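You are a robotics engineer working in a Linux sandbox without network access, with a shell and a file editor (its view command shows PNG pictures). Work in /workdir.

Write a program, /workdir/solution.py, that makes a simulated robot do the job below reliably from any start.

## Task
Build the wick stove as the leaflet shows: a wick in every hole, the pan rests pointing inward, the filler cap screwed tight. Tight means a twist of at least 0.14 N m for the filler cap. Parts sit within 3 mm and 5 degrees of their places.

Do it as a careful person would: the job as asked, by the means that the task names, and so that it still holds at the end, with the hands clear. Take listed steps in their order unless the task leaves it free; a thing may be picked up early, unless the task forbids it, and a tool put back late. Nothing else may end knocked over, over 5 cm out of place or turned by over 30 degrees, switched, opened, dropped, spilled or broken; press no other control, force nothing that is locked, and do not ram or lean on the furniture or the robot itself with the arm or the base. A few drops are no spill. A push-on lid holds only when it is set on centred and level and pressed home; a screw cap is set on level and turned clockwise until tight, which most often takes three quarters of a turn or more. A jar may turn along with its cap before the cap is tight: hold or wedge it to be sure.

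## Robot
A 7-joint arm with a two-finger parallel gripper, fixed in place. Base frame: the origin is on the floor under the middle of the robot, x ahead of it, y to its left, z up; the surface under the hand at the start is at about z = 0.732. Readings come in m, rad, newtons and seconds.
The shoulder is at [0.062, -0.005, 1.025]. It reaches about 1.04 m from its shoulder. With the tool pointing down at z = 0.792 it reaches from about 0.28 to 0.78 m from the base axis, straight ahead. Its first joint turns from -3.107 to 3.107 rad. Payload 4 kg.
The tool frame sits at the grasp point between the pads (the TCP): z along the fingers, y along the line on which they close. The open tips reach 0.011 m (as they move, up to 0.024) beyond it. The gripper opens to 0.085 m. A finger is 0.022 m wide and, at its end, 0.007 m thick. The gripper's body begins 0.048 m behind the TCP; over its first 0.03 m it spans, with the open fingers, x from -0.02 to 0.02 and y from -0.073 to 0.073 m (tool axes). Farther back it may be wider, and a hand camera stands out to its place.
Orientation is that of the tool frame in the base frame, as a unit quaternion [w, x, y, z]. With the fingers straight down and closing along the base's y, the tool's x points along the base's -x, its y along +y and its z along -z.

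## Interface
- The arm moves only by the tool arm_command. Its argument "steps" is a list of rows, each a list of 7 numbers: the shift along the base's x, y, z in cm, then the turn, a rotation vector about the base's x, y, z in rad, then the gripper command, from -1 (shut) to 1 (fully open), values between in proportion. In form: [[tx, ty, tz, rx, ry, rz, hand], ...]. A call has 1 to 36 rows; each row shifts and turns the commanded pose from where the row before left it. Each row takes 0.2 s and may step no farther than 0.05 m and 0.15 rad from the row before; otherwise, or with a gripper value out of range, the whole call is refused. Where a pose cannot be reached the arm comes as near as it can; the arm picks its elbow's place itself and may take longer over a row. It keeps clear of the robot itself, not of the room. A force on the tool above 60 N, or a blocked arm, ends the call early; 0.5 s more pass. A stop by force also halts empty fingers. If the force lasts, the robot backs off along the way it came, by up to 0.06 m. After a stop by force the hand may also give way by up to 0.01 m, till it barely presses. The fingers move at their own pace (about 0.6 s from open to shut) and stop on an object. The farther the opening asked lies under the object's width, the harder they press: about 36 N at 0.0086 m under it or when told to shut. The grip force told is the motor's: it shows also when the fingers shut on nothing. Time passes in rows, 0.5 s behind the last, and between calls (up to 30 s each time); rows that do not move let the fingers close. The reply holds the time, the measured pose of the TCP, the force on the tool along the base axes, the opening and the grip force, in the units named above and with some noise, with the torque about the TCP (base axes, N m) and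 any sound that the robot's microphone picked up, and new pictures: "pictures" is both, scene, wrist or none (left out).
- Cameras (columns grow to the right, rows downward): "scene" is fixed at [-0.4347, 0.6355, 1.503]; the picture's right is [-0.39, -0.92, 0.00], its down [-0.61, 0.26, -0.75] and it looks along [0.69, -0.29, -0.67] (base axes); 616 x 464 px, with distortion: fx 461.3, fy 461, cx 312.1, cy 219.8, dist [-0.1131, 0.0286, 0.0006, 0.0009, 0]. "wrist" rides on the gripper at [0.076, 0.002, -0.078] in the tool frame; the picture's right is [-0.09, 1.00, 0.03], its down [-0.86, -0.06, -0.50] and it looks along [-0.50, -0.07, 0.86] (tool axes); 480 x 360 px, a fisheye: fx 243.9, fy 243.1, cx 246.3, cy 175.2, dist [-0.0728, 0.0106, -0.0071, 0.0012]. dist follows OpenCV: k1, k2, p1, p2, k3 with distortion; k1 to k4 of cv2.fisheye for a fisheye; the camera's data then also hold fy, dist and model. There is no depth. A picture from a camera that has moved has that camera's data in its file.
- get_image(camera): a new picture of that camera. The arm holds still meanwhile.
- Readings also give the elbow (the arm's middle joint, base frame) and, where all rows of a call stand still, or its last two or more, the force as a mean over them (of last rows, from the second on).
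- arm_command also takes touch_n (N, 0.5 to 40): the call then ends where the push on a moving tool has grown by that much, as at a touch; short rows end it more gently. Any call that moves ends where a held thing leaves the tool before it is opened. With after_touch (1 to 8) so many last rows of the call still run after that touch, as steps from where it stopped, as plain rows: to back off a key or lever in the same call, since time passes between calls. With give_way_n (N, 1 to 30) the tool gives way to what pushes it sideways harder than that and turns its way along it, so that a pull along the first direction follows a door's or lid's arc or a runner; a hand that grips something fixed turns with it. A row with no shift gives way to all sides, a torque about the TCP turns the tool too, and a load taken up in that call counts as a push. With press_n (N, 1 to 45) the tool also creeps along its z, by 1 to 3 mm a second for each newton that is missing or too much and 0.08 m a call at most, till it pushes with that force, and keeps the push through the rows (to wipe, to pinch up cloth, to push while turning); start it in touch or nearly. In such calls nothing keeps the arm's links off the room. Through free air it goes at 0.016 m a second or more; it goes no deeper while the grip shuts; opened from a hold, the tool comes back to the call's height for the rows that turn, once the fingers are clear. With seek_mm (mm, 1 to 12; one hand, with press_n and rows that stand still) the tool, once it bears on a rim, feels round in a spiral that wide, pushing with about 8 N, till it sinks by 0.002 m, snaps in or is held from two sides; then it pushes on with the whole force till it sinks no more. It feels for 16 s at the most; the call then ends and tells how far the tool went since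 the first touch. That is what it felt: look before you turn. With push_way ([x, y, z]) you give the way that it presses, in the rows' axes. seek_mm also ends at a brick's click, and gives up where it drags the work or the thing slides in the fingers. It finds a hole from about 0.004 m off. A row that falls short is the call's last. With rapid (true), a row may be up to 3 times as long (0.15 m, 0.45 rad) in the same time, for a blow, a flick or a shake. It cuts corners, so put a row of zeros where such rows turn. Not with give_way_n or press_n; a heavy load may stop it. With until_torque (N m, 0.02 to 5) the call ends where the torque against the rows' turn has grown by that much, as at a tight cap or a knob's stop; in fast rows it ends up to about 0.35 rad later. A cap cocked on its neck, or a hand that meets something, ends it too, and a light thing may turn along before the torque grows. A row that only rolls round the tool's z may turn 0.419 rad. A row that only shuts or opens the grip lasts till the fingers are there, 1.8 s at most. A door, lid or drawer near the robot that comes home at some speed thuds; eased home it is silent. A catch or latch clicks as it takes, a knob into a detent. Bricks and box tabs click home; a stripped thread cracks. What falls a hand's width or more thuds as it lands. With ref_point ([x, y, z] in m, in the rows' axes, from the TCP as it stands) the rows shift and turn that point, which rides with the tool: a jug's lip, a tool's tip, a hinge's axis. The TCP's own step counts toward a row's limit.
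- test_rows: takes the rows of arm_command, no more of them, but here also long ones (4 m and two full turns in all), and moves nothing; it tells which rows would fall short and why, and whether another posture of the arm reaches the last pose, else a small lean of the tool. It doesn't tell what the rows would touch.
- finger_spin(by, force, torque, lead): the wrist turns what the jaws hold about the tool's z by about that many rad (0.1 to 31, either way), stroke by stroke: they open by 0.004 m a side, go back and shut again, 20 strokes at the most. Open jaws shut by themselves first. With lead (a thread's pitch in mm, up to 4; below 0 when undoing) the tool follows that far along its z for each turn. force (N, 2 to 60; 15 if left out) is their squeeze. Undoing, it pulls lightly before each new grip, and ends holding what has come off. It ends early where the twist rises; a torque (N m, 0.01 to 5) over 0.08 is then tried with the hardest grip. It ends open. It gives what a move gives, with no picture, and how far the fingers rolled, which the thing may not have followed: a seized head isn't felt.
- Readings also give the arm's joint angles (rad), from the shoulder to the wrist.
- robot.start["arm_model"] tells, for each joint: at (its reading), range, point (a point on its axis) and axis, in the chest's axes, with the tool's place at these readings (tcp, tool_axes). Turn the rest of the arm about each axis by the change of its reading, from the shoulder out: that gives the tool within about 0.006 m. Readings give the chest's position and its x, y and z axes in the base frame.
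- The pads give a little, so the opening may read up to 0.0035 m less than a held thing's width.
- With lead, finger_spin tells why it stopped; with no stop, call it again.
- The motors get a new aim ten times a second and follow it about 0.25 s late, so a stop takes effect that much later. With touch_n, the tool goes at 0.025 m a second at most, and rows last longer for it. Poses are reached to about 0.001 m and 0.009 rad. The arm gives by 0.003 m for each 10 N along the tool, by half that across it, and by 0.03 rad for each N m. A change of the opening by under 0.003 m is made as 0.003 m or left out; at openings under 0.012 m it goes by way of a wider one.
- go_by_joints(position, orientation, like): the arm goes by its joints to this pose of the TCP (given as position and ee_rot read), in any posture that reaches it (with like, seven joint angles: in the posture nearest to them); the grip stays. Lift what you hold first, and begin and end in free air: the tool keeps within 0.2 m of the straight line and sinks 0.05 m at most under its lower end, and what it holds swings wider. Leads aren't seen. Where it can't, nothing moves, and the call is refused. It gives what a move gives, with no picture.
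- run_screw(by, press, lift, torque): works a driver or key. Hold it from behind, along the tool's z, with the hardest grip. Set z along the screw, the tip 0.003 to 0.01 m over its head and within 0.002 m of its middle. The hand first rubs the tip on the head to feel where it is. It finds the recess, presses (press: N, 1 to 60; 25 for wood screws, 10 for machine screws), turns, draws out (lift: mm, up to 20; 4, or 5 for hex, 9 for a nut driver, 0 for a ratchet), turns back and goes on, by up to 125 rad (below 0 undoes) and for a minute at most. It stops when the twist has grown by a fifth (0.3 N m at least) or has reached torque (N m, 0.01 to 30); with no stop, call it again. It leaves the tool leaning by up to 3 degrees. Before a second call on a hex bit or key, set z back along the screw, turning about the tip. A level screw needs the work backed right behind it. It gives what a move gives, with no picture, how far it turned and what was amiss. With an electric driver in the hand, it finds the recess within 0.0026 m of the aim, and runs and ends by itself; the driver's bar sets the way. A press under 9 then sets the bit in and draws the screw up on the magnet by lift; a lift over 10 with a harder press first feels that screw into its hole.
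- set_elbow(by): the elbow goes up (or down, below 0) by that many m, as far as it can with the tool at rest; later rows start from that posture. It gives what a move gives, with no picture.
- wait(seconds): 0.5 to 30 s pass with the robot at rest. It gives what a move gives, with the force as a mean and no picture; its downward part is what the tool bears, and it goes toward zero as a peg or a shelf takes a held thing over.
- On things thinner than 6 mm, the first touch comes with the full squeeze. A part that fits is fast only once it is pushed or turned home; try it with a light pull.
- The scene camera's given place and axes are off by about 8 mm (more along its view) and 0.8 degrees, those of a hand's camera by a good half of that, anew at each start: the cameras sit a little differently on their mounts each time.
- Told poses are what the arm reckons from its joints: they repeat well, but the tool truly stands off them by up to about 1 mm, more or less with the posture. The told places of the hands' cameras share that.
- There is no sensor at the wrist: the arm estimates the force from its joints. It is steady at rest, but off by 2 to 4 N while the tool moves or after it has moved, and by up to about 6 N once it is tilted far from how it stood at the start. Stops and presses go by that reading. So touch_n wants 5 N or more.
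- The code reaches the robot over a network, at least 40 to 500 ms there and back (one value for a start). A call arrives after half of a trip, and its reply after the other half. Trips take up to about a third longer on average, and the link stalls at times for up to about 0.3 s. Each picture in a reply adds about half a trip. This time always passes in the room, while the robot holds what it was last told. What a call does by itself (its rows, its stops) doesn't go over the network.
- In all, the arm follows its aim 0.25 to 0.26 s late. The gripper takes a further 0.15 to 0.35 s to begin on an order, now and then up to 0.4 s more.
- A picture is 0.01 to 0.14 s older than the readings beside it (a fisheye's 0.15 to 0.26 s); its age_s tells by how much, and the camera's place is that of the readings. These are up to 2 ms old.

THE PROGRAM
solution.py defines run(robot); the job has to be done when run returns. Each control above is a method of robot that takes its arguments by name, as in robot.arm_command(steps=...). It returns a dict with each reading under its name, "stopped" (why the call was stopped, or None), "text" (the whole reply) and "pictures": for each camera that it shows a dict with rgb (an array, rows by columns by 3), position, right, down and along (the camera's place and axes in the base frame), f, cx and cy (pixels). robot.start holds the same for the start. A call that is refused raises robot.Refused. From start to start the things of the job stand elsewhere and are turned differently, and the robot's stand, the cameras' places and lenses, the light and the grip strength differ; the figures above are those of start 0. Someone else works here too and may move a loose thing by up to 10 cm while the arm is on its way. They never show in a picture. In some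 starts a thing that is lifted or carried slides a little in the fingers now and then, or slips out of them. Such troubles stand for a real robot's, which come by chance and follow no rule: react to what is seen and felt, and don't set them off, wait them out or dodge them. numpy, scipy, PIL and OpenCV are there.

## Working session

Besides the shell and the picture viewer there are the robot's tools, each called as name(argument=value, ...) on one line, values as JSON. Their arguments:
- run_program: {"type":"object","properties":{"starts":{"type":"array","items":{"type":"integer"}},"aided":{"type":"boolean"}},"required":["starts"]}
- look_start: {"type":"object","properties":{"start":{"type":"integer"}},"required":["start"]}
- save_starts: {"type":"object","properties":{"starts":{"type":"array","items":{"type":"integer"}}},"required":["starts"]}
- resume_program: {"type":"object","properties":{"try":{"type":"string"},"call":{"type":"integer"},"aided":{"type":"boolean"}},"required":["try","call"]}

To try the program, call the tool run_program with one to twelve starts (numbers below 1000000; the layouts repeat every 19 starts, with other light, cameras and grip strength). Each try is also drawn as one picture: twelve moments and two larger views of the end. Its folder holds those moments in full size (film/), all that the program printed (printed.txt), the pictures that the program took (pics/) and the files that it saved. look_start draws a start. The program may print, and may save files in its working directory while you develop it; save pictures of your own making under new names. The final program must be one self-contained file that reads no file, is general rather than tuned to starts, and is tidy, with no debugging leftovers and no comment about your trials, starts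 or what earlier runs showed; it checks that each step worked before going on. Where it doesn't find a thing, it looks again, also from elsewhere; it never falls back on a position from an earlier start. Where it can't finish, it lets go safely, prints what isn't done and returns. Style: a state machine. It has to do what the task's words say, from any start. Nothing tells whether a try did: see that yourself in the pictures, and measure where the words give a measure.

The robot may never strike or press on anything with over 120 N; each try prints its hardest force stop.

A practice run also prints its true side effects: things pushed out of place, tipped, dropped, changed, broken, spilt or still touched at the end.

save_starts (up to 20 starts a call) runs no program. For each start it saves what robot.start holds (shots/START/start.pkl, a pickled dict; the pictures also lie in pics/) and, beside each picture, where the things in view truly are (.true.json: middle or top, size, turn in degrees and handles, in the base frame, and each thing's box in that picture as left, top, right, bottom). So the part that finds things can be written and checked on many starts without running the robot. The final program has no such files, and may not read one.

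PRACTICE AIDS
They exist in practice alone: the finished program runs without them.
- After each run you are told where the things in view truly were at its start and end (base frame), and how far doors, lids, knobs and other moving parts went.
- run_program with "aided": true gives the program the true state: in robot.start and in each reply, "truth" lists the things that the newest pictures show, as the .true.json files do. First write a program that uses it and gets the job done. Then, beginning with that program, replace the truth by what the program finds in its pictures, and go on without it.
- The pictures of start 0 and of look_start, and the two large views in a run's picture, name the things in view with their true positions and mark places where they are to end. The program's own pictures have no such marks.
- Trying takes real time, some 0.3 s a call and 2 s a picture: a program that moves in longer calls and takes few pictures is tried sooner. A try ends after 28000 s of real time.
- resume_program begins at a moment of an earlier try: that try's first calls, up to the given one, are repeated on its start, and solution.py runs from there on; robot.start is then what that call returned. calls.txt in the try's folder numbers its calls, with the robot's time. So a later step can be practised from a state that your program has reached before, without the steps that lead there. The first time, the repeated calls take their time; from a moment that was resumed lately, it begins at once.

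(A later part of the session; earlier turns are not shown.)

```bash
cd /workdir && cat src/f_plan.py
```

```text
# ---------------------------------------------------------------- the steps, and how to hold their parts

@dataclass(eq=False)
class Step:
    """A part and its seat in the tank's frame. A step that is not final only sets the part down for a new grip."""
    name: str
    kind: Kind
    seat: Pose
    entry: float         # how far above its seat the part meets the tank
    hover: float         # how far above its seat it is lined up
    final: bool = True

    @property
    def on_tank(self):
        return np.hypot(*self.seat.p[:2]) < BODY[0]


def leaflet():
    return [Step("filler cap", CAP, upright(FITTING_RING * heading(0.0) + UP * 0.0614), 0.0046, 0.020),
            *(Step(f"wick {i + 1}", WICK, upright(place), 0.028, 0.040) for i, place in enumerate(circle(HOLE_RING, 0.042))),
            Step("wide sleeve", WIDE, upright(UP * 0.060), 0.010, 0.052),
            Step("narrow sleeve", NARROW, upright(UP * 0.070), 0.010, 0.087),
            Step("flame spreader", SPREADER, upright(UP * 0.152), 0.008, 0.022),
            Step("wind shield", SHIELD, upright(UP * 0.052), 0.010, 0.075),
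            *(Step(f"pan rest {i + 1}", REST, upright(FITTING_RING * heading(angle) + UP * 0.051, angle + np.pi), 0.027, 0.040)
              for i, angle in enumerate(SOCKET_ANGLES))]


@cache
def hand_points(gap):
    """Points all over the hand, in the tool frame."""
    points = []
    for limits in hand_boxes(gap).reshape(-1, 3, 2):
        spacing = 0.007 if limits[2, 1] > -0.02 else 0.013
        grid = np.stack(np.meshgrid(*(np.linspace(a, b, int((b - a) / spacing) + 2) for a, b in limits)), -1)
        points.append(grid[((grid == limits[:, 0]) | (grid == limits[:, 1])).any(-1)])
    return np.vstack(points)


def clearances(points, things):
    """How near each thing comes to the points; what is far away counts as 0.05."""
    gaps, squares = np.full(len(things), 0.05), (points ** 2).sum(1)
    for i, thing in enumerate(things):
        middle = thing.middle
        near = points[squares - points @ (2 * middle) < (thing.kind.size + 0.025) ** 2 - middle @ middle]
        if len(near):
            gaps[i] = min(thing.distance(near).min(), 0.05)
    return gaps


@dataclass(eq=False)
class Grip:
    """The fingers on a part, in the part's frame."""
    pose: Pose           # of the tool
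    contact: np.ndarray  # a point on the line between the pads
    away: np.ndarray     # the shift that takes the open fingers clear of the part
    cost: float
    width: float         # the opening with the part between the pads
    opening: float       # on the way in
    release: float       # on the way out


def holds(kind, gaps, low, inset, places=((0, 0),), yaws=(0,), cost=0.0):
    """Grips from a part's top, at many slants.

    low is the height of the fingertips' lowest corner. The middle of the contact lies inset from their end, over a place.
    """
    for pitch, yaw, place in product(np.arange(-48, 49, 4) * DEG, yaws, places):
        R = pointing_down(yaw * DEG, pitch)
        contact = np.array([*place, low + 0.011 * abs(np.sin(pitch)) + inset * np.cos(pitch)])
        pose = Pose(contact - (tip_reach(gaps[0]) - inset) * R[:, 2], R)
        yield Grip(pose, contact, UP * (kind.height - low + 0.006), cost + 2.5 * abs(pitch) + 0.8 * pitch ** 2, *gaps)


def pinches(kind, width, across, heights, depths, cost=0.0):
    """Grips from all sides that close along across, on the part's axis; the fingertips reach a depth beyond it."""
    first = np.array([np.roll(across, -1), across, np.cross(np.roll(across, -1), across)]).T
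    angles = [0] if across[2] else np.add.outer([0, 90, 180, 270], [0, 13, 26, 37, 45, 53, 64, 77]).ravel() * DEG
    for angle, height, depth, corner in product(angles, heights, depths, (0, -1, 1)):
        inset = depth / np.hypot(1, corner)
        R = first @ turn([0, angle, 0])
        pose = Pose(UP * height - R @ [corner * (0.011 - inset), 0, tip_reach(width) - inset], R)
        if kind.distance(pose.apply(hand_points(width + 0.008))).min() > 0.001:
            total = cost + 0.002 / depth + 0.3 * abs(corner) + 30 * abs(height - heights[0])
            yield Grip(pose, UP * height, -R[:, 2] * (0.025 + depth + width / 2), total, width, width + 0.009, width + 0.007)


@cache
def grips(kind, fallen=False):
    """All the ways to take a part, the plainest first."""
    plain = {CAP: [holds(kind, (0.030, 0.048, 0.040), 0.004, 0.006)],
             WICK: [holds(kind, (0.012, 0.028, 0.018), 0.0405, 0.006)],
             WIDE: [holds(kind, (0.0035, 0.018, 0.014), 0.063, 0.010, ((0, -0.0468), (0, 0.0468)))],
             NARROW: [holds(kind, (0.056, 0.072, 0.064), 0.071, 0.009)],
             SPREADER: [holds(kind, (0.014, 0.032, 0.026), 0.013, 0.006)],
             SHIELD: [holds(kind, (0.003, 0.018, 0.012), 0.077, 0.009, ((0, -0.066), (0, 0.066)))],
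             REST: [holds(kind, (0.005, 0.022, 0.018), 0.107, 0.018, ((0.006, 0),), (0, 180)),
                    holds(kind, (0.058, 0.074, 0.068), 0.119, 0.014, ((0.0215, 0),), (90, -90), cost=2.0)]}
    others = {CAP: [pinches(kind, 0.030, (0, 1, 0), (0.010,), (0.008,))],
              WICK: [pinches(kind, 0.012, (0, 1, 0), (0.040, 0.046, 0.033), (0.009, 0.0043)),
                     pinches(kind, 0.008, (0, 1, 0), (0.014,), (0.004,), cost=3.0),
                     *(pinches(kind, 0.058, (0, 0, way), (0.029,), (0.004,), cost=3.0) for way in (1, -1))],
              NARROW: [pinches(kind, 0.055, (0, 1, 0), (0.045, 0.075, 0.02), (0.014,))],
              SPREADER: [pinches(kind, 0.060, (0, 1, 0), (0.0095,), (0.009,))],
              REST: [*(pinches(kind, 0.015, (way, 0, 0), (0.088, 0.11, 0.06, 0.035, 0.012), (0.008, 0.0017)) for way in (1, -1)),
                     *(pinches(kind, 0.005, (0, way, 0), (0.095, 0.125, 0.06), (0.014, 0.006)) for way in (1, -1))]}
    return sorted(chain(*plain[kind], *others.get(kind, []) * fallen), key=lambda grip: grip.cost)


@cache
def turns(kind):
    """The turns that leave a part as it is: about its axis and, for a tube, end for end."""
    spins = [upright(np.zeros(3), yaw) for yaw in ([0] if kind is REST else np.arange(0, 360, 15) * DEG)]
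    return spins + [kind.flip @ spin for spin in spins if kind in TUBES]


# ---------------------------------------------------------------- the bench

class Bench:
    """What is known of the things on the bench."""

    def __init__(self, tank):
        self.tank = Thing(TANK, tank)
        self.loose = []      # parts that wait, and what stands about
        self.fitted = []     # the steps that are done
        self.racks = {}      # for a kind of part, the block that it waits in
        self.homes = []      # the parts as they stood when they were taken
        self.misses = []     # the tool's poses at which the part in hand was not got

    @property
    def level(self):
        return self.tank.pose.p[2]

    def seated(self, step):
        return Thing(step.kind, self.tank.pose @ step.seat)

    def things(self, without=None):
        loose = [thing for thing in self.loose if thing is not without]
        return [self.tank, *map(self.seated, self.fitted), *self.racks.values(), *loose]

    def waiting(self, kind):
        return [thing for thing in self.loose if thing.kind is kind]

    @contextmanager
    def assuming(self, thing):
        """Counts thing among those on the bench for a while, so that the hand keeps clear of it."""
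        self.loose.append(thing)
        try:
            yield
        finally:
            self.loose.remove(thing)

    def room(self, points):
        """How far each point is from the bench and from the things near it."""
        room = points[..., 2] - self.level
        for thing in self.things():
            near = ((points - thing.middle) ** 2).sum(-1) < (thing.kind.size + 0.03) ** 2
            if near.any():
                room[near] = np.minimum(room[near], thing.distance(points[near]))
        return room

    def area(self, *more):
        """The piece of the bench that the work takes up, widened to hold more points."""
        own = [thing.middle + circle(thing.kind.radius, 0) for thing in self.things() + self.homes if thing.kind is not BOTTLE]
        return Area(own + list(more))

    def is_stray(self, thing):
        """Whether thing does anything but stand on the bench or in its rack."""
        return thing.pose.tilt > 6 * DEG or abs(thing.pose.p[2] - self.level - thing.kind.foot) > 0.003

    def is_known(self, thing):
        return any(map(thing.is_about, self.things()))

    def is_free(self, thing, without=None):
        """Whether thing can stand where it seems to, with the things that are known."""
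        for other in self.things(without):
            same = other.kind is thing.kind
            apart = min(2 * thing.kind.radius, 0.03) if same else 0.7 * max(thing.kind.radius, other.kind.radius)
            if other not in self.racks.values() and level_distance(thing.middle, other.middle) < apart:
                return False
        return self.room(thing.middle[None])[0] > -0.002 and level_distance(thing.middle, self.tank.pose.p) > BODY[0]

    def place_rack(self, kind, complete):
        """Puts the block under the parts of this kind, which stand in rows along it, unless it is known better."""
        feet = np.array([thing.pose.p for thing in self.waiting(kind)])
        if len(feet) and (complete or kind not in self.racks or self.racks[kind].distance(feet).max() > 0):
            along = np.linalg.svd(feet - feet.mean(0))[2][0]
            self.racks[kind] = Thing(RACKS[kind], upright(at_height(feet.mean(0), self.level), bearing(along)))

    def laid_flat(self, thing):
        """The thing set exactly flat on the bench, if it nearly is so."""
        R = thing.pose.R
        side = np.abs(R[2]).argmax()
        slant = np.cross(R[:, side] * np.sign(R[2, side]), UP)
        R = turn(slant) @ R
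        pose = Pose(thing.middle - R[:, 2] * thing.kind.height / 2, R)
        gap = pose.apply(thing.kind.points)[:, 2].min() - self.level
        flat = np.linalg.norm(slant) * thing.kind.size < 0.003 and abs(gap) < 0.0025
        return Thing(thing.kind, pose.shifted(-UP * gap)) if flat else thing


class Area:
    """The smallest convex piece of the bench that holds the given points."""

    def __init__(self, points):
        self.sides = ConvexHull(np.vstack(points)[:, :2]).equations

    def depth(self, points):
        return -(points[..., :2] @ self.sides[:, :2].T + self.sides[:, 2]).max(-1)


class Planner:
    """Weighs the ways to take one part and to set it down, with the bench as it is now.

    With slack the limits are a little wider, so that a plan still holds when the part is in the fingers.
    """

    def __init__(self, arm, bench, part, slack=False):
        self.arm, self.bench, self.part, self.slack = arm, bench, part, slack
        self.things = bench.things(without=part)
        own = part.middle + circle(part.kind.radius, 0)
        self.area, self.lane = bench.area(own), bench.area(own, arm.shoulder + circle(0.2, 0))
        self.seated, self.best_stance, self.plan = cache(bench.seated), cache(self.best_stance), cache(self.plan)

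    def strain(self, tool, rise):
        """How awkward it is for the arm to stand at tool and to rise from there; infinite where it cannot."""
        arm, lean = self.arm, np.pi - tool.tilt
        if lean > (56 + 3 * self.slack) * DEG:
            return np.inf
        near, far = sorted([arm.stretch(tool), arm.stretch(tool.shifted(UP * rise))])
        twist = abs(arm.twist(tool))
        if max(far - REACH, FOLD + 0.06 * lean - near) > 0.006 * self.slack or twist > (162 + 6 * self.slack) * DEG:
            return np.inf
        outside = max(-self.lane.depth(tool.apply([0, 0, -0.22])), 0)
        misses = sum(tool.near(miss, 0.015, 25 * DEG) for miss in self.bench.misses)
        return 60 * max(far - REACH + 0.015, 0) + 0.1 * twist + 0.6 * lean ** 2 + 60 * outside + 2 * misses

    def crowding(self, tool, gap):
        """How little room the hand has at tool; infinite where it has none."""
        points, least = tool.apply(hand_points(gap)), 0.001 - 0.002 * self.slack
        if points[:, 2].min() < self.bench.level + least - 0.0005:
            return np.inf
        gaps = clearances(points, self.things)
        tight = np.clip(1 - gaps / 0.025, 0, None) ** 2
        return 2 * tight.max() + 0.3 * tight.sum() if gaps.min() >= least else np.inf

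    def best_stance(self, thing, grip, gap, rise):
        """The cost of the best way to stand at thing with the tool's pose grip, and the turn of thing that it takes."""
        best, spins = (np.inf, None), turns(thing.kind)
        strains = [self.strain(thing.pose @ spin @ grip, rise) for spin in spins]
        for i in np.argsort(strains):
            if strains[i] < best[0] and (cost := strains[i] + self.crowding(thing.pose @ spins[i] @ grip, gap)) < best[0]:
                best = (cost, spins[i])
        return best

    def plan(self, part, step):
        """The grip that suits both the part's place and its seat: its cost, the grip, and the turn for taking it."""
        best, others = (np.inf, None, None), [thing for thing in self.bench.loose if thing is not self.part]
        if clearances(self.seated(step).pose.apply(part.kind.points), others).min(initial=1) < 0.001:
            return best
        for grip in grips(part.kind, not (part.pose.stands and step.seat.stands)):
            taking = (part, grip.pose, grip.opening, LIFT)
            setting = (self.seated(step), grip.pose, grip.width + 0.005, step.hover + 0.012)
            cost = grip.cost
            for stance in (taking, setting) if part is self.part else (setting, taking):
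                if cost < best[0]:
                    cost += self.best_stance(*stance)[0]
            if cost < best[0]:
                best = (cost, grip, self.best_stance(*taking)[1])
        return best

    def detour(self, part, step, places, place):
        """The cost of fitting part by way of place and, if need be, of another of the places, where it stands."""
        first, there = self.plan(part, place)[0], self.seated(place)
        rest = self.plan(there, step)[0] if first < np.inf else 0
        if rest == np.inf and not place.seat.stands:
            rest = min((self.detour(there, step, [], other) for other in places if other.seat.stands), default=rest)
        return first + 1.5 + 4 * level_distance(part.middle, there.middle) + rest

    def free_spots(self):
        """Places among the work's own things with room to lay the part down, near it and at an easy reach."""
        grid, racks = level_grid(self.bench.tank.pose.p, 0.5, 0.02), self.bench.racks.values()
        room = np.min([thing.distance(grid) if thing in racks else level_distance(grid, thing.middle) - thing.kind.radius
                       for thing in self.things], 0)
        room = np.minimum(room, self.area.depth(grid) + 0.04) - 0.5 * self.part.kind.size
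        score = np.minimum(room, 0.07) - 0.2 * np.abs(level_distance(grid, self.arm.shoulder) - 0.54)
        score -= 0.1 * level_distance(grid, self.part.middle) + (room < 0)
        return [grid[index] for index in peaks(score, 3, 5) if room[index] > 0]

    def has_room(self, pose):
        points = pose.apply(self.part.kind.points)
        return clearances(points, self.things).min() > 0.01 and self.area.depth(points).min() > -0.04

    def places_aside(self, steps):
        """Steps that set the part down for a new grip: on an open seat, where such a part stood, or on its side."""
        step, kind, bench = steps[0], self.part.kind, self.bench
        poses = [home.pose @ upright(np.zeros(3), yaw) for home in bench.homes for yaw in (0, np.pi)[:1 + (kind is REST)]
                 if home.kind is kind and bench.is_free(home, self.part)]
        for spot in [] if self.part.pose.stands else self.free_spots():
            yaws = self.arm.azimuth(spot) + np.array([0, 45, -45, 90, -90]) * DEG
            tilt = (75 if kind is SPREADER else 90) * DEG      # from there the spreader tips onto its foot
            poses += filter(self.has_room, (pose.shifted(spot) for pose in lying_poses(kind, yaws, tilt)))
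        places = [replace(other, name=step.name, final=False) for other in steps[1:] if other.kind is kind]
        for pose in poses:
            entry = kind.sunk * pose.stands
            places.append(replace(step, seat=bench.tank.pose.inverse() @ pose, entry=entry, hover=entry + 0.013, final=False))
        return places

    def nudge(self):
        """A stroke of the shut fingers that pushes the part into the open: the tool's poses at its start and end."""
        random, part, fingers = np.random.default_rng(0), self.part, hand_points(0.0)
        body, best = part.pose.apply(part.kind.points), (np.inf, None)
        for way in circle(1, 0, 24):
            rooms = [clearances(body + way * length, self.things).min() for length in np.arange(0, 0.071, 0.01)]
            there = part.middle + way * 0.07
            if min(rooms) < min(rooms[0], 0) - 0.002 or self.area.depth(there) < min(self.area.depth(part.middle), 0.01):
                continue
            outcome = 30 * abs(level_distance(there, self.arm.shoulder) - 0.54) - 200 * rooms[-1]
            for _ in range(200):
                spot = part.pose.apply(UP * part.kind.height * random.uniform(0.15, 0.85))
                tool = Pose(np.zeros(3), pointing_down(*random.uniform(-1, 1, 3) * [np.pi, 0.6, 0.35]))
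                tips = tool.apply(fingers)
                tips = tips[tips[:, 2] < tips[:, 2].min() + 0.003]
                low = max(spot[2] - 0.002, self.bench.level + 0.0015)
                tool = tool.shifted(at_height(spot - tips.mean(0), low - tips[:, 2].min()))
                while clearances(tool.apply(fingers), [part])[0] < 0.004:
                    tool = tool.shifted(-0.003 * way)
                cost = outcome + 100 * abs(np.cross(spot - part.middle, way)[2]) + 2 * self.strain(tool, LIFT)
                for length in (0, 0.08, 0.04, 0.02, 0.06):
                    if cost < best[0]:
                        cost += 0.4 * self.crowding(tool.shifted(way * length), 0.0)
                if cost + self.strain(tool.shifted(way * 0.08), LIFT) < best[0]:
                    best = (cost, (tool, tool.shifted(way * 0.08)))
        return best[1]
```

```bash
cd /workdir && cat src/e_arm.py; cat dev/util.py | head -80; ls runs/026_start225 | head -20
```

```text
# ---------------------------------------------------------------- the arm

class Arm:
    """Moves the tool between poses and keeps the newest readings."""

    def __init__(self, robot):
        self.robot = robot
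        self.shoulder = np.array(robot.start["chest position"]) + robot.start["arm_model"]["point"][1]
        self.mount, self.white = np.zeros(6), np.ones(3)
        self.pivot = np.zeros(3)     # in the tool frame: what stays on its way when the tool has to lean
        self.opening = FULL_GAP
        self.take(robot.start)

    def take(self, reply):
        self.reply, self.pose, self.gap = reply, tool_pose(reply), reply["finger_gap"]
        return reply

    def azimuth(self, point):
        return bearing(np.asarray(point) - self.shoulder)

    def stretch(self, pose):
        return np.linalg.norm(pose.p - WRIST * pose.R[:, 2] - self.shoulder)

    def twist(self, pose):
        """The last joint's angle, near enough: 0 with the camera on the far side, +-pi at its ends."""
        return wrap(yaw_of(pose.R) - self.azimuth(pose.p - WRIST * pose.R[:, 2]) - np.pi)

    def allowed(self, point, yaw):
        """The yaw nearest to this one that keeps the last joint off its ends, with the tool above point."""
        far = self.azimuth(point) + np.pi
        return far + np.clip(wrap(yaw - far), -150 * DEG, 150 * DEG)

    def within_reach(self, pose, pivot=None):
        """The pose, leaned outward about a pivot as far as it takes to reach it."""
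        pivot = pose.apply(self.pivot) if pivot is None else pivot
        axis = heading(self.azimuth(pivot) - np.pi / 2)
        for lean in np.arange(0, 60, 0.5) * DEG:
            R = turn(axis * lean)
            leaned = Pose(pivot + R @ (pose.p - pivot), R @ pose.R)
            if self.stretch(leaned) <= REACH:
                return leaned
        raise Trouble("a pose is out of reach")

    def send(self, rows, **options):
        hand = float(np.clip(2 * self.opening / FULL_GAP - 1, -1, 1))
        steps = [[float(v) for v in row] + [hand] for row in rows]
        options.setdefault("pictures", "none")
        return self.take(self.robot.arm_command(steps=steps, **options))

    def rest(self, rows, **options):
        return self.send(np.zeros((rows, 6)), **options)

    def grip(self, opening):
        self.opening = opening
        return self.rest(4)

    def raise_elbow(self):
        """Brings back an elbow that has wandered off to the side."""
        if abs(self.reply["joint angles"][2]) > 0.7:
            self.take(self.robot.set_elbow(by=0.2))

    def rows_through(self, poses):
        return [np.r_[(b.p - a.p) * 100, turn_vector(b.R @ a.R.T)] for a, b in zip([self.pose] + poses, poses)]

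    def line(self, goal, step=0.02, **options):
        """One call along the straight line to goal. Tells why it stopped early, if it did."""
        shift, spin = goal.p - self.pose.p, turn_vector(goal.R @ self.pose.R.T)
        count = int(np.clip(np.ceil(max(np.linalg.norm(shift) / step, np.linalg.norm(spin) / 0.1)), 1, 36))
        return self.send([np.r_[shift * 100, spin] / count] * count, **options)["stopped"]

    def settle(self, goal, within=0.0005):
        """Small moves until the tool stands at goal."""
        for _ in range(4):
            if (np.linalg.norm((goal.p - self.pose.p) * [1, 1, 0.5]) < within
                    and np.linalg.norm(turn_vector(goal.R @ self.pose.R.T)) < 0.006):
                break
            if self.line(goal):
                raise Trouble("the arm was stopped: " + self.reply["stopped"])

    def sweep(self, start, twist, goal):
        """Poses on the way round the shoulder, with the wrist turning the way that its range allows."""
        def describe(pose, twist):
            azimuth, yaw = self.azimuth(pose.p), yaw_of(pose.R)
            relative = twist + wrap(yaw - azimuth - np.pi - twist)
            lean = turn_vector(turn(-UP * azimuth) @ pose.R @ pointing_down(yaw).T @ turn(UP * azimuth))
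            return np.r_[azimuth, level_distance(pose.p, self.shoulder), pose.p[2], relative, lean]
        a, b = describe(start, twist), describe(goal, self.twist(goal))
        span = max(np.linalg.norm((b - a)[:3] * [max(a[1], b[1]), 1, 1]) / 0.01,
                   (abs((b - a)[0] + (b - a)[3]) + np.linalg.norm((b - a)[4:])) / 0.03)
        poses = []
        for t in np.linspace(0, 1, int(span) + 2)[1:]:
            azimuth, radius, z, relative, *lean = a + (b - a) * t
            R = turn(UP * azimuth) @ turn(lean) @ pointing_down(relative + np.pi)
            poses.append(self.within_reach(Pose(at_height(self.shoulder + radius * heading(azimuth), z), R)))
        return poses

    def route(self, goal, height):
        """Closely spaced poses: up to height, round to above goal, and down to it."""
        twist = self.twist(self.pose)
        twist += 2 * np.pi * round((self.reply["joint angles"][6] - twist) / (2 * np.pi))
        top = max(height, min(self.pose.p[2], goal.p[2]))
        first, second = self.pose.raised_to(max(top, self.pose.p[2])), goal.raised_to(max(top, goal.p[2]))
        up = [self.within_reach(self.pose.raised_to(z)) for z in np.arange(self.pose.p[2], first.p[2], 0.01)[1:]]
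        down = [self.within_reach(goal.raised_to(z)) for z in np.arange(goal.p[2], second.p[2], 0.01)[::-1]]
        return up, self.sweep(first, twist, second), down

    def follow(self, route):
        poses, last = [], self.pose
        for leg in route:
            for pose, following in zip(leg, leg[1:] + [None]):
                if (following is None or np.linalg.norm(following.p - last.p) > 0.042
                        or np.linalg.norm(turn_vector(following.R @ last.R.T)) > 0.135):
                    poses.append(pose)
                    last = pose
        while poses:
            if not self.pose.near(poses[0], 0.049, 0.147):
                self.line(poses[0])
            stopped = self.send(self.rows_through(poses[:36]))["stopped"]
            if stopped:
                raise Trouble("the arm was stopped: " + stopped)
            poses = poses[36:]
        if not self.pose.near(last, 0.006, 0.04):
            self.line(last)
            if not self.pose.near(last, 0.01, 0.06):
                raise Trouble("the arm fell short")

    def view(self, target, aim, yaw, pitch=0.0, roll=0.0):
        """The tool's pose that has target at aim, a point in the tool frame."""
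        R = pointing_down(yaw, pitch, roll)
        return self.within_reach(Pose(target - R @ aim, R), target)

    def shoot(self):
        """A picture by the hand's camera, once the hand is at rest."""
        reply = self.rest(1, pictures="wrist")
        return Shot(reply["pictures"]["wrist"], self.pose, self.gap, self.white).correct(self.mount)


import sys,pickle,json,glob,time
sys.path.insert(0,'/workdir');sys.path.insert(0,'/workdir/dev')
import numpy as np, cv2
np.set_printoptions(precision=4,suppress=True,linewidth=160,legacy='1.25')
from mont import mont
import importlib.util
def lib(parts):
    src=''.join(open(f).read() for p in parts for f in sorted(glob.glob(f'/workdir/src/{p}_*.py')))
    open('/tmp/lib_dev.py','w').write(src)
    g={'__name__':'lib'};exec(compile(src,'/tmp/lib_dev.py','exec'),g);return g
globals().update({k:v for k,v in lib('abcdefg').items() if not k.startswith('__')})
def loadrun(d):
    start,log=pickle.load(open(d+'/log.pkl','rb'))
    shots=[]
    for r in log:
        s=Shot(r['pictures']['wrist'],tool_pose(r),r['finger_gap']);s.tag=r['tag'];s.r=r
        if 'mount' in r: s.correct(r['mount'])
        shots.append(s)
    return start,shots
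def truth(n):
    T={}
    for f in ('scene','wrist'):
        for t in json.load(open(f'/workdir/shots/{n}/pics/000_{f}.true.json'))['things']:
            L=T.setdefault(t['name'],[])
            if not any(x['centre']==t['centre'] for x in L): L.append(t)
    return T
def img(s): return np.clip(s.rgb,0,255).astype(np.uint8)
def draw(im,s,kind,pose,others=(),col=(255,0,255),k=1,off=(0,0)):
    P,_=kind.outline(pose,s.camera.p);P=P[in_sight(pose.apply(P),s.camera.p,others)]
    for u,v in (s.project(pose.apply(P))-off+0.5)*k-0.5: cv2.circle(im,(int(round(u*16)),int(round(v*16))),12 if k>1 else 6,col,-1,cv2.LINE_AA,4)
    return im
def crop(s,things,centre,w=60,k=4,others=(),h=None):
    h=h or w
    u,v=s.project(centre).round().astype(int);M=np.array([[k,0,-(u-w-0.5)*k-0.5],[0,k,-(v-h-0.5)*k-0.5]],float)
    im=cv2.warpAffine(img(s),M,(2*w*k,2*h*k),flags=cv2.INTER_CUBIC)
    for (kind,pose),col in zip(things,[(255,0,255),(0,255,255),(0,255,0)]*9): draw(im,s,kind,pose,others,col,k,(u-w,v-h))
    return im
def survey(d):
    start,shots=loadrun(d);mount,p,yaw=pickle.load(open(d+'/cal.pkl','rb'))
    for s in shots: s.correct(mount)
    tank=upright(p,yaw)
    white=np.median(np.concatenate([s.colours(tank.apply(circle(0.055,0.062,36)))[0] for s in shots[:8]]),0);white/=white.mean()
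    for s in shots: s.rgb/=white
    return shots,upright(p,yaw),truth(int(d.split('start')[1])%19)
def true_pose(t,kind,z0=None):
    c=np.array(t['centre'])
    if kind.name=='pan rest':
        R=turn(UP*(t['yaw']+180)*DEG)@turn([0,t['tilt']*DEG,0]);return Pose(c-R@[0.0215,0,0.0715],R)
    return upright(at_height(c,t['foot_top_z'][0]),(t['yaw']-90)*DEG if kind.name=='tank' else 0)
NAMES={'stove tank':TANK,'stove wick':WICK,'wide flame sleeve':WIDE,'narrow flame sleeve':NARROW,'wind shield':SHIELD,'flame spreader':SPREADER,'pan rest':REST,'filler cap':CAP}
def loadlog(d,only=None):
    log=sum((pickle.load(open(f,'rb'))[1] for f in ([only] if only else sorted(glob.glob(d+'/log*.pkl'))[:3])),[]);out=[]
    for r in log:
        pic=dict(r['pictures']['wrist']);pic['rgb']=cv2.imdecode(pic['rgb'],1)
        s=Shot(pic,tool_pose(r),r['finger_gap'],r['white']).correct(r['mount']);s.r=r;s.tag=r['tag'];s.step=r['step']
        s.held=Pose(*r['held']) if r['held'] else None
        s.things=[Thing(KINDS[n],Pose(*p)) for n,p in r['things']]
        s.kind=next((k for k in KINDS.values() if s.step.startswith(k.name)),None)
        out.append(s)
    return out
KINDS={k.name:k for k in (TANK,CAP,WICK,WIDE,NARROW,SHIELD,SPREADER,REST,BOTTLE,*RACKS.values())};KINDS["rack"]=Kind("rack",[Ring(0.04,0,0.03)],0.04,0.03)
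TN={v:k for k,v in NAMES.items()}
def held_truth(s):
    T=[t for t in s.r.get('truth',[]) if t['name']==TN[s.kind]]
    if not T: return None
    return min(T,key=lambda t:np.linalg.norm(t['centre']-s.tool.apply([0,0,0.03])))
calls.txt
film
film.png
log.pkl
log1.pkl
log2.pkl
log3.pkl
notes.txt
pics
printed.txt
solution.py
trace.txt
```

```bash
cd /workdir && cat src/y_debug.py; sed -n 335,356p runs/026_start225/trace.txt | cut -c1-260; grep -n "" runs/026_start225/notes.txt | sed -n '/wide sleeve/p' | head -30 | cut -c1-250; cat dev/t57.py
```

```text
# ---- development hooks
import pickle as _pk, sys as _sys, traceback as _tb, time as _tm
_LOG, _CALLS, _NOTES, _JOB, _TRUTH, _N = [], [], [], [None], [[]], [0]
_shoot, _run, _take, _init = Arm.shoot, run, Arm.take, Job.__init__
_NAMES = {'tank': 'stove tank', 'wick': 'stove wick', 'wide sleeve': 'wide flame sleeve', 'narrow sleeve': 'narrow flame sleeve'}
def _stack(n):
    f = _sys._getframe(2); names = []
    while f and len(names) < n and f.f_code.co_name != 'run':
        names.append(f.f_code.co_name); f = f.f_back
    return "/".join(names)
def _pp(p): return None if p is None else (p.p.copy(), p.R.copy())
def _init2(self, robot):
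    _JOB[0] = self; _init(self, robot)
def _shoot2(self):
    s = _shoot(self); j = _JOB[0]
    r = dict(self.reply); r["tag"] = _stack(4); r["mount"] = self.mount.copy(); r["white"] = self.white.copy()
    pic = dict(r["pictures"]["wrist"]); pic["rgb"] = cv2.imencode(".png", pic["rgb"])[1]; r["pictures"] = {"wrist": pic}
    r["step"] = j.steps[0].name if j.steps else ""; r["held"] = _pp(j.held); r["call"] = _N[0]
    r["things"] = [(t.kind.name, _pp(t.pose)) for t in j.bench.things()] if j.bench else []
    _TRUTH[0] = r.get("truth") or []
    _LOG.append(r)
    _CALLS.append(f"   shot {len(_LOG)-1} {r['tag']}")
    return s
def _take2(self, r):
    extra = [l for l in r['text'].split('\n') if l.split(':')[0] not in ('time_s','position','ee_rot','ft_force','mean force','torque','finger_gap','grip_force','joint angles','elbow','chest position','chest axes',"joints allow a turn about the tool's z of")]
    _CALLS.append(f"{_N[0]} t{r['time_s']} {_stack(5)} {r['position']} F{r.get('mean force', r['ft_force'])} T{r['torque']} gap {r['finger_gap']} j7 {r['joint angles'][6]} {' '.join(extra)[:260]}")
    _N[0] += 1
    return _take(self, r)
def note(tag, pose, *vals, kind=None):
    j = _JOB[0]; err = ""
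    kind = kind or (TANK if tag in ("tank", "cal") else None)
    T = _TRUTH[0]
    if isinstance(T, dict): T = T.get("things") or sum([v.get("things", []) if isinstance(v, dict) else v for v in T.values()], [])
    if kind:
        c = pose.apply([0.0215 if kind is REST else 0, 0, kind.height / 2])
        T = [t for t in T if t["name"] == _NAMES.get(kind.name, kind.name) and "centre" in t]
        if T:
            t = min(T, key=lambda t: np.linalg.norm(c - t["centre"]))
            err = " err " + " ".join(f"{x:.1f}" for x in (c - t["centre"]) * 1000) + f" tilt {pose.tilt/DEG:.1f}/{t['tilt']}"
            if kind in (TANK, REST): err += f" yaw {wrap(pose.yaw - (t['yaw'] + (-90 if kind is TANK else 180)) * DEG) / DEG:.1f}"
    line = f"{j.steps[0].name if j.steps else ''}: {tag} s{len(_LOG)-1} c{_N[0]} " + " ".join(f"{v:.2f}" for v in vals) + err
    _CALLS.append("   # " + line); _NOTES.append(line)
Arm.shoot, Arm.take, Job.__init__ = _shoot2, _take2, _init2
_print = print
def print(*a, **k):
    line = ">> " + " ".join(str(x) for x in a)
    _CALLS.append("   " + line); _NOTES.append(line + f" s{len(_LOG)-1} c{_N[0]}"); _print(*a, **k)
def run(robot):
    t0 = _tm.process_time()
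    try:
        _run(robot)
    except Exception:
        print(_tb.format_exc()[-900:])
    finally:
        _NOTES.append(f"cpu {_tm.process_time() - t0:.0f}")
        _pk.dump((None, _LOG[:110]), open("log.pkl", "wb"))
        for i in range(110, len(_LOG), 110): _pk.dump((None, _LOG[i:i + 110]), open(f"log{i // 110}.pkl", "wb"))
        open("trace.txt", "w").write("\n".join(_CALLS) + "\n")
        open("notes.txt", "w").write("\n".join(_NOTES) + "\n")
   shot 44 look/inspect
221 t474.2 send/follow/go/look/inspect [0.5366, 0.3749, 0.9304] F[-1.6, -1.9, 0.1] T[0.32, -0.09, -0.1] gap 0.0605 j7 2.011 
222 t475.1 send/rest/shoot/_shoot2/look [0.5365, 0.375, 0.9305] F[-1.65, -1.82, 0.13] T[0.32, -0.1, -0.09] gap 0.0605 j7 2.009 
   shot 45 look/inspect
   # wick 5: tank s45 c223 0.64 607.83
   # wick 5: inspect s45 c223 0.49 0.77 -0.12 -1.01 -0.64 0.17
   # wick 6: plan s45 c223 2.56 0.00 0.00 12.00
223 t480.4 send/follow/go/locate [0.1487, 0.5047, 0.856] F[-0.5, -1.0, 0.7] T[0.22, -0.08, -0.08] gap 0.0504 j7 -0.117 
224 t481.2 send/rest/shoot/_shoot2/locate [0.1488, 0.5047, 0.8559] F[-0.51, -1.0, 0.71] T[0.22, -0.1, -0.08] gap 0.0504 j7 -0.115 
   shot 46 locate
   # wick 6: locate s46 c225 0.50 0.92
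225 t483.0 send/line/take_hold/pick [0.1464, 0.5069, 0.8245] F[0.2, -1.7, 1.4] T[0.35, 0.05, -0.13] gap 0.0275 j7 -0.122 
226 t484.6 send/line/take_hold/pick [0.147, 0.5068, 0.8015] F[-0.6, -1.0, 1.2] T[0.19, -0.04, -0.09] gap 0.0275 j7 -0.124 
227 t486.5 send/rest/grip/take_hold/pick [0.1477, 0.5064, 0.8012] F[-0.08, -0.35, 0.85] T[0.11, 0.02, -0.06] gap 0.0115 j7 -0.129 
228 t488.2 send/line/pick [0.1466, 0.5072, 0.8387] F[-0.6, -1.4, -0.2] T[0.25, 0.02, -0.11] gap 0.0115 j7 -0.12 
229 t491.9 send/follow/go/approach/carry [0.4954, 0.386, 0.8963] F[-0.4, -0.6, 0.9] T[0.08, -0.01, -0.04] gap 0.0115 j7 -0.681 
230 t493.4 send/line/approach/carry [0.494, 0.3871, 0.8766] F[-0.3, -2.3, 1.4] T[0.35, 0.06, 0.0] gap 0.0115 j7 -0.675 
231 t494.2 send/rest/shoot/_shoot2/carry [0.4943, 0.3872, 0.8768] F[-0.19, -2.38, 1.35] T[0.37, 0.06, 0.0] gap 0.0115 j7 -0.675 
   shot 47 carry
   # wick 6: track s47 c232 
   # wick 6: tank s47 c232 0.57 256.35
232 t495.8 send/line/seat [0.4948, 0.3865, 0.8673] F[-0.1, -1.9, 0.7] T[0.38, 0.1, 0.09] gap 0.0115 j7 -0.67 
3:filler cap: survey wide sleeve s19 c43 0.51
96:wide sleeve: plan s57 c295 0.04 0.00 0.00 3.50
97:wide sleeve: locate s58 c297 0.50 1.00
98:>> wide sleeve, carry: the arm was stopped: stopped in row 8: the held thing left the tool; the commanded pose is now the measured one s58 c303
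99:wide sleeve: tank s59 c309 0.59 311.57
100:wide sleeve: survey wind shield s71 c333 0.50
101:wide sleeve: survey narrow sleeve s71 c333 0.46
102:wide sleeve: survey pan rest s71 c333 0.66
103:wide sleeve: survey pan rest s71 c333 0.65
104:wide sleeve: survey pan rest s71 c333 0.64
105:wide sleeve: survey flame spreader s71 c333 0.45
106:wide sleeve: survey bottle s71 c333 0.36
107:wide sleeve: survey bottle s71 c333 0.35
108:wide sleeve: survey bottle s71 c333 0.33
109:wide sleeve: search s71 c333 1.31 0.75 0.67 0.64
110:wide sleeve: examine s75 c341 0.44 48.11
111:wide sleeve: plan s75 c341 2.86 36.00 54.00 3.50
112:wide sleeve: locate s76 c344 0.41 1.00
113:>> wide sleeve, pick: the part is not in the fingers s76 c351
114:wide sleeve: tank s77 c357 0.17 312.63
115:wide sleeve: tank s79 c361 0.54 629.21
116:wide sleeve: survey wind shield s91 c385 0.51
117:wide sleeve: survey narrow sleeve s91 c385 0.45
118:wide sleeve: survey pan rest s91 c385 0.66
119:wide sleeve: survey pan rest s91 c385 0.66
120:wide sleeve: survey pan rest s91 c385 0.64
121:wide sleeve: survey flame spreader s91 c385 0.42
122:wide sleeve: survey bottle s91 c385 0.37
123:wide sleeve: survey bottle s91 c385 0.36
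124:wide sleeve: survey bottle s91 c385 0.33
from util import *
ims=[]
for a in sys.argv[2:]:
    d,ii=a.split(':');L=loadlog('../runs/'+d)
    for i in map(int,ii.split(',')):
        s=L[i];w=int(sys.argv[1])
        if s.held is not None: pose=s.tool@s.held;ims.append(crop(s,[(s.kind,pose)],Thing(s.kind,pose).middle,w=w,k=180//w))
        else: t=s.things[-1];ims.append(crop(s,[(t.kind,t.pose)],t.middle,w=w,k=180//w))
ims+=[ims[0]*0]*(-len(ims)%5)
cv2.imwrite('/tmp/n.png',np.vstack([np.hstack(ims[k:k+5]) for k in range(0,len(ims),5)])[...,::-1])
```

```bash
cd /workdir && cat src/c_shape.py
```

```text
# ---------------------------------------------------------------- shapes

def strokes(a, b, spacing=0.004):
    """Points along the line from a to b, each with the line's direction."""
    a, b = np.asarray(a, float), np.asarray(b, float)
    length = np.linalg.norm(b - a)
    count = int(np.clip(length / spacing, 2, 16))
    points = a + (b - a) * ((np.arange(count) + 0.5) / count)[:, None]
    return np.hstack([points, np.tile((b - a) / length, (count, 1))])


class Ring:
    """An upright tube, a cylinder where it has no inner radius, or a mere circle where it has no height."""

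    def __init__(self, outer, bottom, top, inner=0.0, at=(0, 0, 0), rims=None):
        self.outer, self.bottom, self.top, self.inner, self.at = outer, bottom, top, inner, np.array(at)
        self.rims = rims or {(r, z) for r in (outer, inner) for z in (bottom, top) if r}

    def distance(self, points):
        r = np.hypot(points[..., 0] - self.at[0], points[..., 1] - self.at[1])
        across = np.maximum(r - self.outer, self.inner - r) if self.inner else r - self.outer
        along = np.maximum(points[..., 2] - self.top, self.bottom - points[..., 2])
        return np.where((across > 0) & (along > 0), np.hypot(across, along), np.maximum(across, along))

    def edges(self, eye):
        rows = []
        for radius, z in self.rims:
            angles = np.linspace(0, 2 * np.pi, int(np.clip(radius / 0.0007, 12, 56)), endpoint=False)
            rows.append(np.hstack([self.at + radius * heading(angles) + UP * z, heading(angles + np.pi / 2)]))
        away = level_distance(eye, self.at)
        if self.top - self.bottom > 0.005 and away > 1.3 * self.outer + 0.1 * abs(eye[2] - self.top):
            for side in (-1, 1):
                flank = self.at + self.outer * heading(bearing(eye - self.at) + side * np.arccos(self.outer / away))
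                rows.append(strokes(flank + UP * self.bottom, flank + UP * self.top))
        return np.vstack(rows)


class Tube(Ring):
    """A thin wall with a rolled bead at either end."""

    def __init__(self, radius, height, bead):
        super().__init__(radius + 0.0002, bead, height - bead, radius - 0.002)
        self.radius, self.bead, self.rims = radius, bead, [(radius, self.bottom), (radius, self.top)]

    def edges(self, eye):
        rows = super().edges(eye)
        rims, flanks = rows[rows[:, 5] == 0], rows[rows[:, 5] != 0]
        aside = np.cross(rims[:, 3:], eye - rims[:, :3])
        aside = np.hstack([self.bead * aside / np.linalg.norm(aside, axis=1, keepdims=True), 0 * aside])
        return np.vstack([rims + aside, rims - aside, flanks])


class Slab:
    """A dark, flat piece: convex corners (x, z), counterclockwise, and a thickness along y."""

    def __init__(self, corners, thickness, yaw=0.0):
        self.corners, self.half, self.axes = np.array(corners), thickness / 2, turn(UP * yaw)
        sides = np.roll(self.corners, -1, 0) - self.corners
        self.normals = sides[:, ::-1] * [1, -1] / np.linalg.norm(sides, axis=1, keepdims=True)
        self.offsets = (self.normals * self.corners).sum(1)

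    def distance(self, points):
        points = points @ self.axes
        return np.maximum((points[..., ::2] @ self.normals.T - self.offsets).max(-1), np.abs(points[..., 1]) - self.half)

    def edges(self, eye):
        front, back = (np.insert(self.corners, 1, y, 1) @ self.axes.T for y in (-self.half, self.half))
        pairs = [*zip(front, np.roll(front, 1, 0)), *zip(back, np.roll(back, 1, 0)), *zip(front, back)]
        return np.vstack([strokes(a, b) for a, b in pairs])


class Thing:
    """Something on the bench: its kind and where it is."""

    def __init__(self, kind, pose):
        self.kind, self.pose = kind, pose

    def distance(self, points):
        return self.kind.distance(self.pose.local(points))

    @property
    def middle(self):
        return self.pose.apply(UP * self.kind.height / 2)

    def is_about(self, other):
        """Whether the two are of one kind and at about one place."""
        return other.kind is self.kind and np.linalg.norm(self.middle - other.middle) < 0.4 * self.kind.size


class Kind:
    """A kind of thing: its pieces, its size, and tints: pairs of a colour test and spots that should pass it.

    Where it waits in a rack, foot is the height of its lower end, and sunk is how deep it stands in the rack.
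    Turned over about the height of its waist, it looks much the same.
    """

    def __init__(self, name, pieces, radius, height, tints=(), foot=0.0, sunk=0.0, waist=None):
        self.name, self.pieces, self.radius, self.height = name, pieces, radius, height
        self.tints, self.foot, self.sunk = tints, foot, sunk
        self.size = np.hypot(radius, height / 2)
        self.flip = Pose(UP * (2 * waist if waist else height), turn([0, np.pi, 0]))

    def distance(self, points):
        return np.min([piece.distance(points) for piece in self.pieces], 0)

    @cached_property
    def points(self):
        """Points on its edges, in its own frame."""
        return np.unique(np.vstack([piece.edges(eye)[:, :3] for piece in self.pieces for eye in circle(1, 0, 3)]), axis=0)

    def outline(self, pose, eye):
        """The edges that the thing itself does not hide from eye: points and directions, in its own frame."""
        eye = pose.local(eye)
        rows = [piece.edges(eye) for piece in self.pieces]
        dark = np.concatenate([np.full(len(r), isinstance(piece, Slab)) for r, piece in zip(rows, self.pieces)])
        rows = np.vstack(rows)
        shown = np.ones(len(rows), bool)
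        behind = sight_lines(rows[:, :3], eye, np.array([-0.001]))[:, 0]
        paths = sight_lines(rows[:, :3], eye)
        for piece in self.pieces:
            if isinstance(piece, Slab):
                shown &= ~dark | (piece.distance(behind) > -1e-5)
            if isinstance(piece, Slab) or piece.top > piece.bottom:
                shown[shown] = piece.distance(paths[shown]).min(1) > -2e-5
        return rows[shown, :3], rows[shown, 3:]


def sight_lines(points, eye, distances=np.arange(0.001, 0.16, 0.002)):
    rays = eye - points
    return points[:, None] + (rays / np.linalg.norm(rays, axis=1, keepdims=True))[:, None] * distances[:, None]


def in_sight(points, eye, things):
    """Which of the points no thing hides from eye."""
    paths, shown = sight_lines(points, eye), np.ones(len(points), bool)
    for thing in things:
        near = shown & (np.linalg.norm(paths[:, ::8] - thing.middle, axis=-1).min(1) < thing.kind.size + 0.01)
        if near.any():
            shown[near] = thing.distance(paths[near]).min(1) > -0.0005
    return shown


def darkness(rgb):
    return np.clip((0.8 - rgb.mean(-1)) / 0.25, 0, 1) * (1 - greenness(100 * rgb))


def brassiness(rgb):
    return np.clip((0.72 - rgb[..., 2] / (rgb[..., :2].mean(-1) + 0.02)) / 0.2, 0, 1) * (rgb[..., 0] > 0.85 * rgb[..., 1])


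def redness(rgb):
    return np.clip(((rgb[..., 0] - rgb[..., 1]) / (rgb[..., 0] + 0.05) - 0.15) / 0.2, 0, 1)


def paleness(rgb):
    return np.clip((rgb.min(-1) - 0.45) / 0.25, 0, 1) * np.clip((rgb.min(-1) / (rgb.max(-1) + 0.02) - 0.6) / 0.15, 0, 1)


def circle(radius, z, count=8):
    return radius * heading(np.arange(count) * 2 * np.pi / count) + UP * z


def box(x0, x1, z0, z1):
    return [(x0, z0), (x1, z0), (x1, z1), (x0, z1)]


TANK = Kind("tank", [
    Ring(0.114, 0, 0.0485, rims=[(0.114, 0.0485)]),
    Ring(0.0625, 0.050, 0.061, rims=[(0.0625, 0.061), (0.0645, 0.050)]),
    Ring(0.0435, 0.061, 0.070, rims=[(0.0435, 0.070), (0.046, 0.062)]),
    Ring(0.0228, 0.070, 0.080, rims=[(0.0228, 0.080), (0.0252, 0.071)]),
    Ring(0.011, 0.050, NECK_TOP, at=FITTING_RING * heading(0.0), rims=[(0.011, NECK_TOP), (0.007, NECK_TOP)]),
    *(Ring(HOLE_RADIUS, PLATE[1], PLATE[1], at=place) for place in circle(HOLE_RING, 0)),
    *(Slab(box(FITTING_RING - 0.011, FITTING_RING + 0.011, 0.050, SOCKET_TOP), 0.011, a) for a in SOCKET_ANGLES)],
    0.114, 0.080)
TANK_RIM = Kind("tank", TANK.pieces[:1], 0.114, 0.050)
CAP = Kind("filler cap", [Ring(0.015, 0, 0.015, rims=[(0.0143, 0.016), (0.015, 0)])],
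           0.015, 0.016, [(brassiness, circle(0.008, 0.014))])
WICK = Kind("wick", [Ring(0.004, 0.0505, 0.058), Ring(0.0058, 0.028, 0.0505), Ring(0.004, 0, 0.028)],
            0.0058, 0.058, [(brassiness, circle(0.004, 0.036, 6)), (paleness, circle(0.001, 0.057, 3))],
            foot=0.006, sunk=0.028, waist=0.039)
WIDE = Kind("wide sleeve", [Tube(0.0473, 0.085, 0.0007)], 0.048, 0.085)
NARROW = Kind("narrow sleeve", [Tube(0.0268, 0.090, 0.0007)], 0.028, 0.090)
SHIELD = Kind("wind shield", [Tube(0.0667, 0.095, 0.0008)], 0.0675, 0.095, [(redness, circle(0.066, 0.05, 16))])
SPREADER = Kind("flame spreader", [Ring(0.007, 0.011, 0.0245), Ring(0.030, 0.008, 0.011), Ring(0.025, 0, 0.008)],
                0.030, 0.025, [(darkness, circle(0.02, 0.011))], waist=0.0095)
REST_SPOTS = np.array([(0, 0, z) for z in np.linspace(0.04, 0.135, 8)] + [(x, 0, 0.139) for x in np.linspace(0.01, 0.047, 6)])
REST = Kind("pan rest", [Slab(box(-0.0075, 0.0075, 0, 0.143), 0.005),
                         Slab([(0.0075, 0.125), (0.0505, 0.135), (0.0505, 0.143), (0, 0.143), (0, 0.125)], 0.005)],
            0.051, 0.143, [(darkness, REST_SPOTS)], foot=0.0057, sunk=0.0253)
BOTTLE = Kind("bottle", [Ring(0.012, 0.085, 0.109, rims=[(0.012, 0.109)]), Ring(0.0195, 0, 0.085, rims=[(0.0195, 0)])],
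              0.02, 0.109, [(brassiness, circle(0.007, 0.109))])
RACKS = {WICK: Kind("wick block", [Slab(box(-0.08, 0.08, 0, 0.034), 0.08)], 0.09, 0.034),
         REST: Kind("slotted block", [Slab(box(-0.08, 0.08, 0, 0.031), 0.09)], 0.092, 0.031)}
TUBES = (WIDE, NARROW, SHIELD)


# ---------------------------------------------------------------- matching shapes to pictures

def mover(shifts, spins=np.eye(3)[None], pivot=np.zeros(3)):
    """A function that moves points in many ways: turned about pivot by each of spins, and shifted."""
    return lambda points: (points - pivot) @ spins.transpose(0, 2, 1) + (pivot + shifts).reshape(-1, 1, 3)


class Match:
    """Rates poses of a thing, close to a first guess, by how well its edges lie on those in the pictures."""

    def __init__(self, kind, pose, shots, others=(), held=False, most=1000, top=np.inf):
        self.kind, self.pose, self.views, share = kind, pose, [], 0.0
        self.bottom = (kind.sunk if pose.stands and not held else 0) - 0.001
        for shot in shots:
            if not shot.shows(pose.apply([circle(kind.radius, z) for z in (0, kind.height)])).any():
                continue
            points, along = kind.outline(pose, shot.camera.p)
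            wanted = np.flatnonzero((points[:, 2] > self.bottom) & (points[:, 2] < top))
            chosen = wanted[np.linspace(0, len(wanted) - 1, min(len(wanted), most)).astype(int)]
            points, along = points[chosen], along[chosen]
            uv = shot.project(pose.apply(points))
            step = shot.project(pose.apply(points + 0.001 * along)) - uv
            length = np.linalg.norm(step, axis=-1)
            keep = shot.shows(pose.apply(points)) & in_sight(pose.apply(points), shot.camera.p, others)
            if keep.sum() >= 8:
                share += keep.mean()
                x, y = (step / length[:, None])[keep].T
                self.views.append((shot, points[keep], np.stack([y * y, -2 * x * y, x * x], -1), length[keep] / length.max()))
        self.weight = sum(weights.sum() for *_, weights in self.views)
        self.trust = share / (share + 0.4)

    def rate(self, move):
        """Scores from 0 to 1, one for each way in which the guess is moved."""
        total = np.zeros(len(move(np.zeros((1, 3)))))
        for shot, points, across, weights in self.views:
            tensor = sample(shot.edges, shot.project(move(self.pose.apply(points))))
            strength = 2 * (tensor[..., :3] * across).sum(-1) - tensor[..., 0] - tensor[..., 2]
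            total += np.sqrt(np.maximum(strength, 0)) @ weights
        return total / (self.weight + 1e-9)

    def best(self, freedom, pivot=None, rounds=8, count=120, caution=0.002):
        """The best pose and its score. Each row of freedom is a likely move: a shift and a rotation vector."""
        pivot = self.pose.apply(UP * self.kind.height) if pivot is None else pivot
        random = np.random.default_rng(0)
        mean, spread = np.zeros(len(freedom)), np.eye(len(freedom))
        for _ in range(rounds):
            tries = np.vstack([mean, random.multivariate_normal(mean, spread, count)])
            moves = tries @ freedom
            scores = self.rate(mover(moves[:, :3], turn(moves[:, 3:]), pivot))
            order = np.argsort(caution * (tries ** 2).sum(1) - scores)
            mean, elite = tries[order[:3]].mean(0), tries[order[:count // 8]]
            spread = 0.8 * np.cov(elite.T) + 0.2 * spread
        move = moves[order[0]]
        R = turn(move[3:])
        return Pose(pivot + R @ (self.pose.p - pivot) + move[:3], R @ self.pose.R), scores[order[0]]


def freedom(level, height=0.0, lean=0.0, yaw=0.0):
    sizes = np.array([level, level, height, lean, lean, yaw])
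    return np.diag(sizes)[sizes > 0]
```

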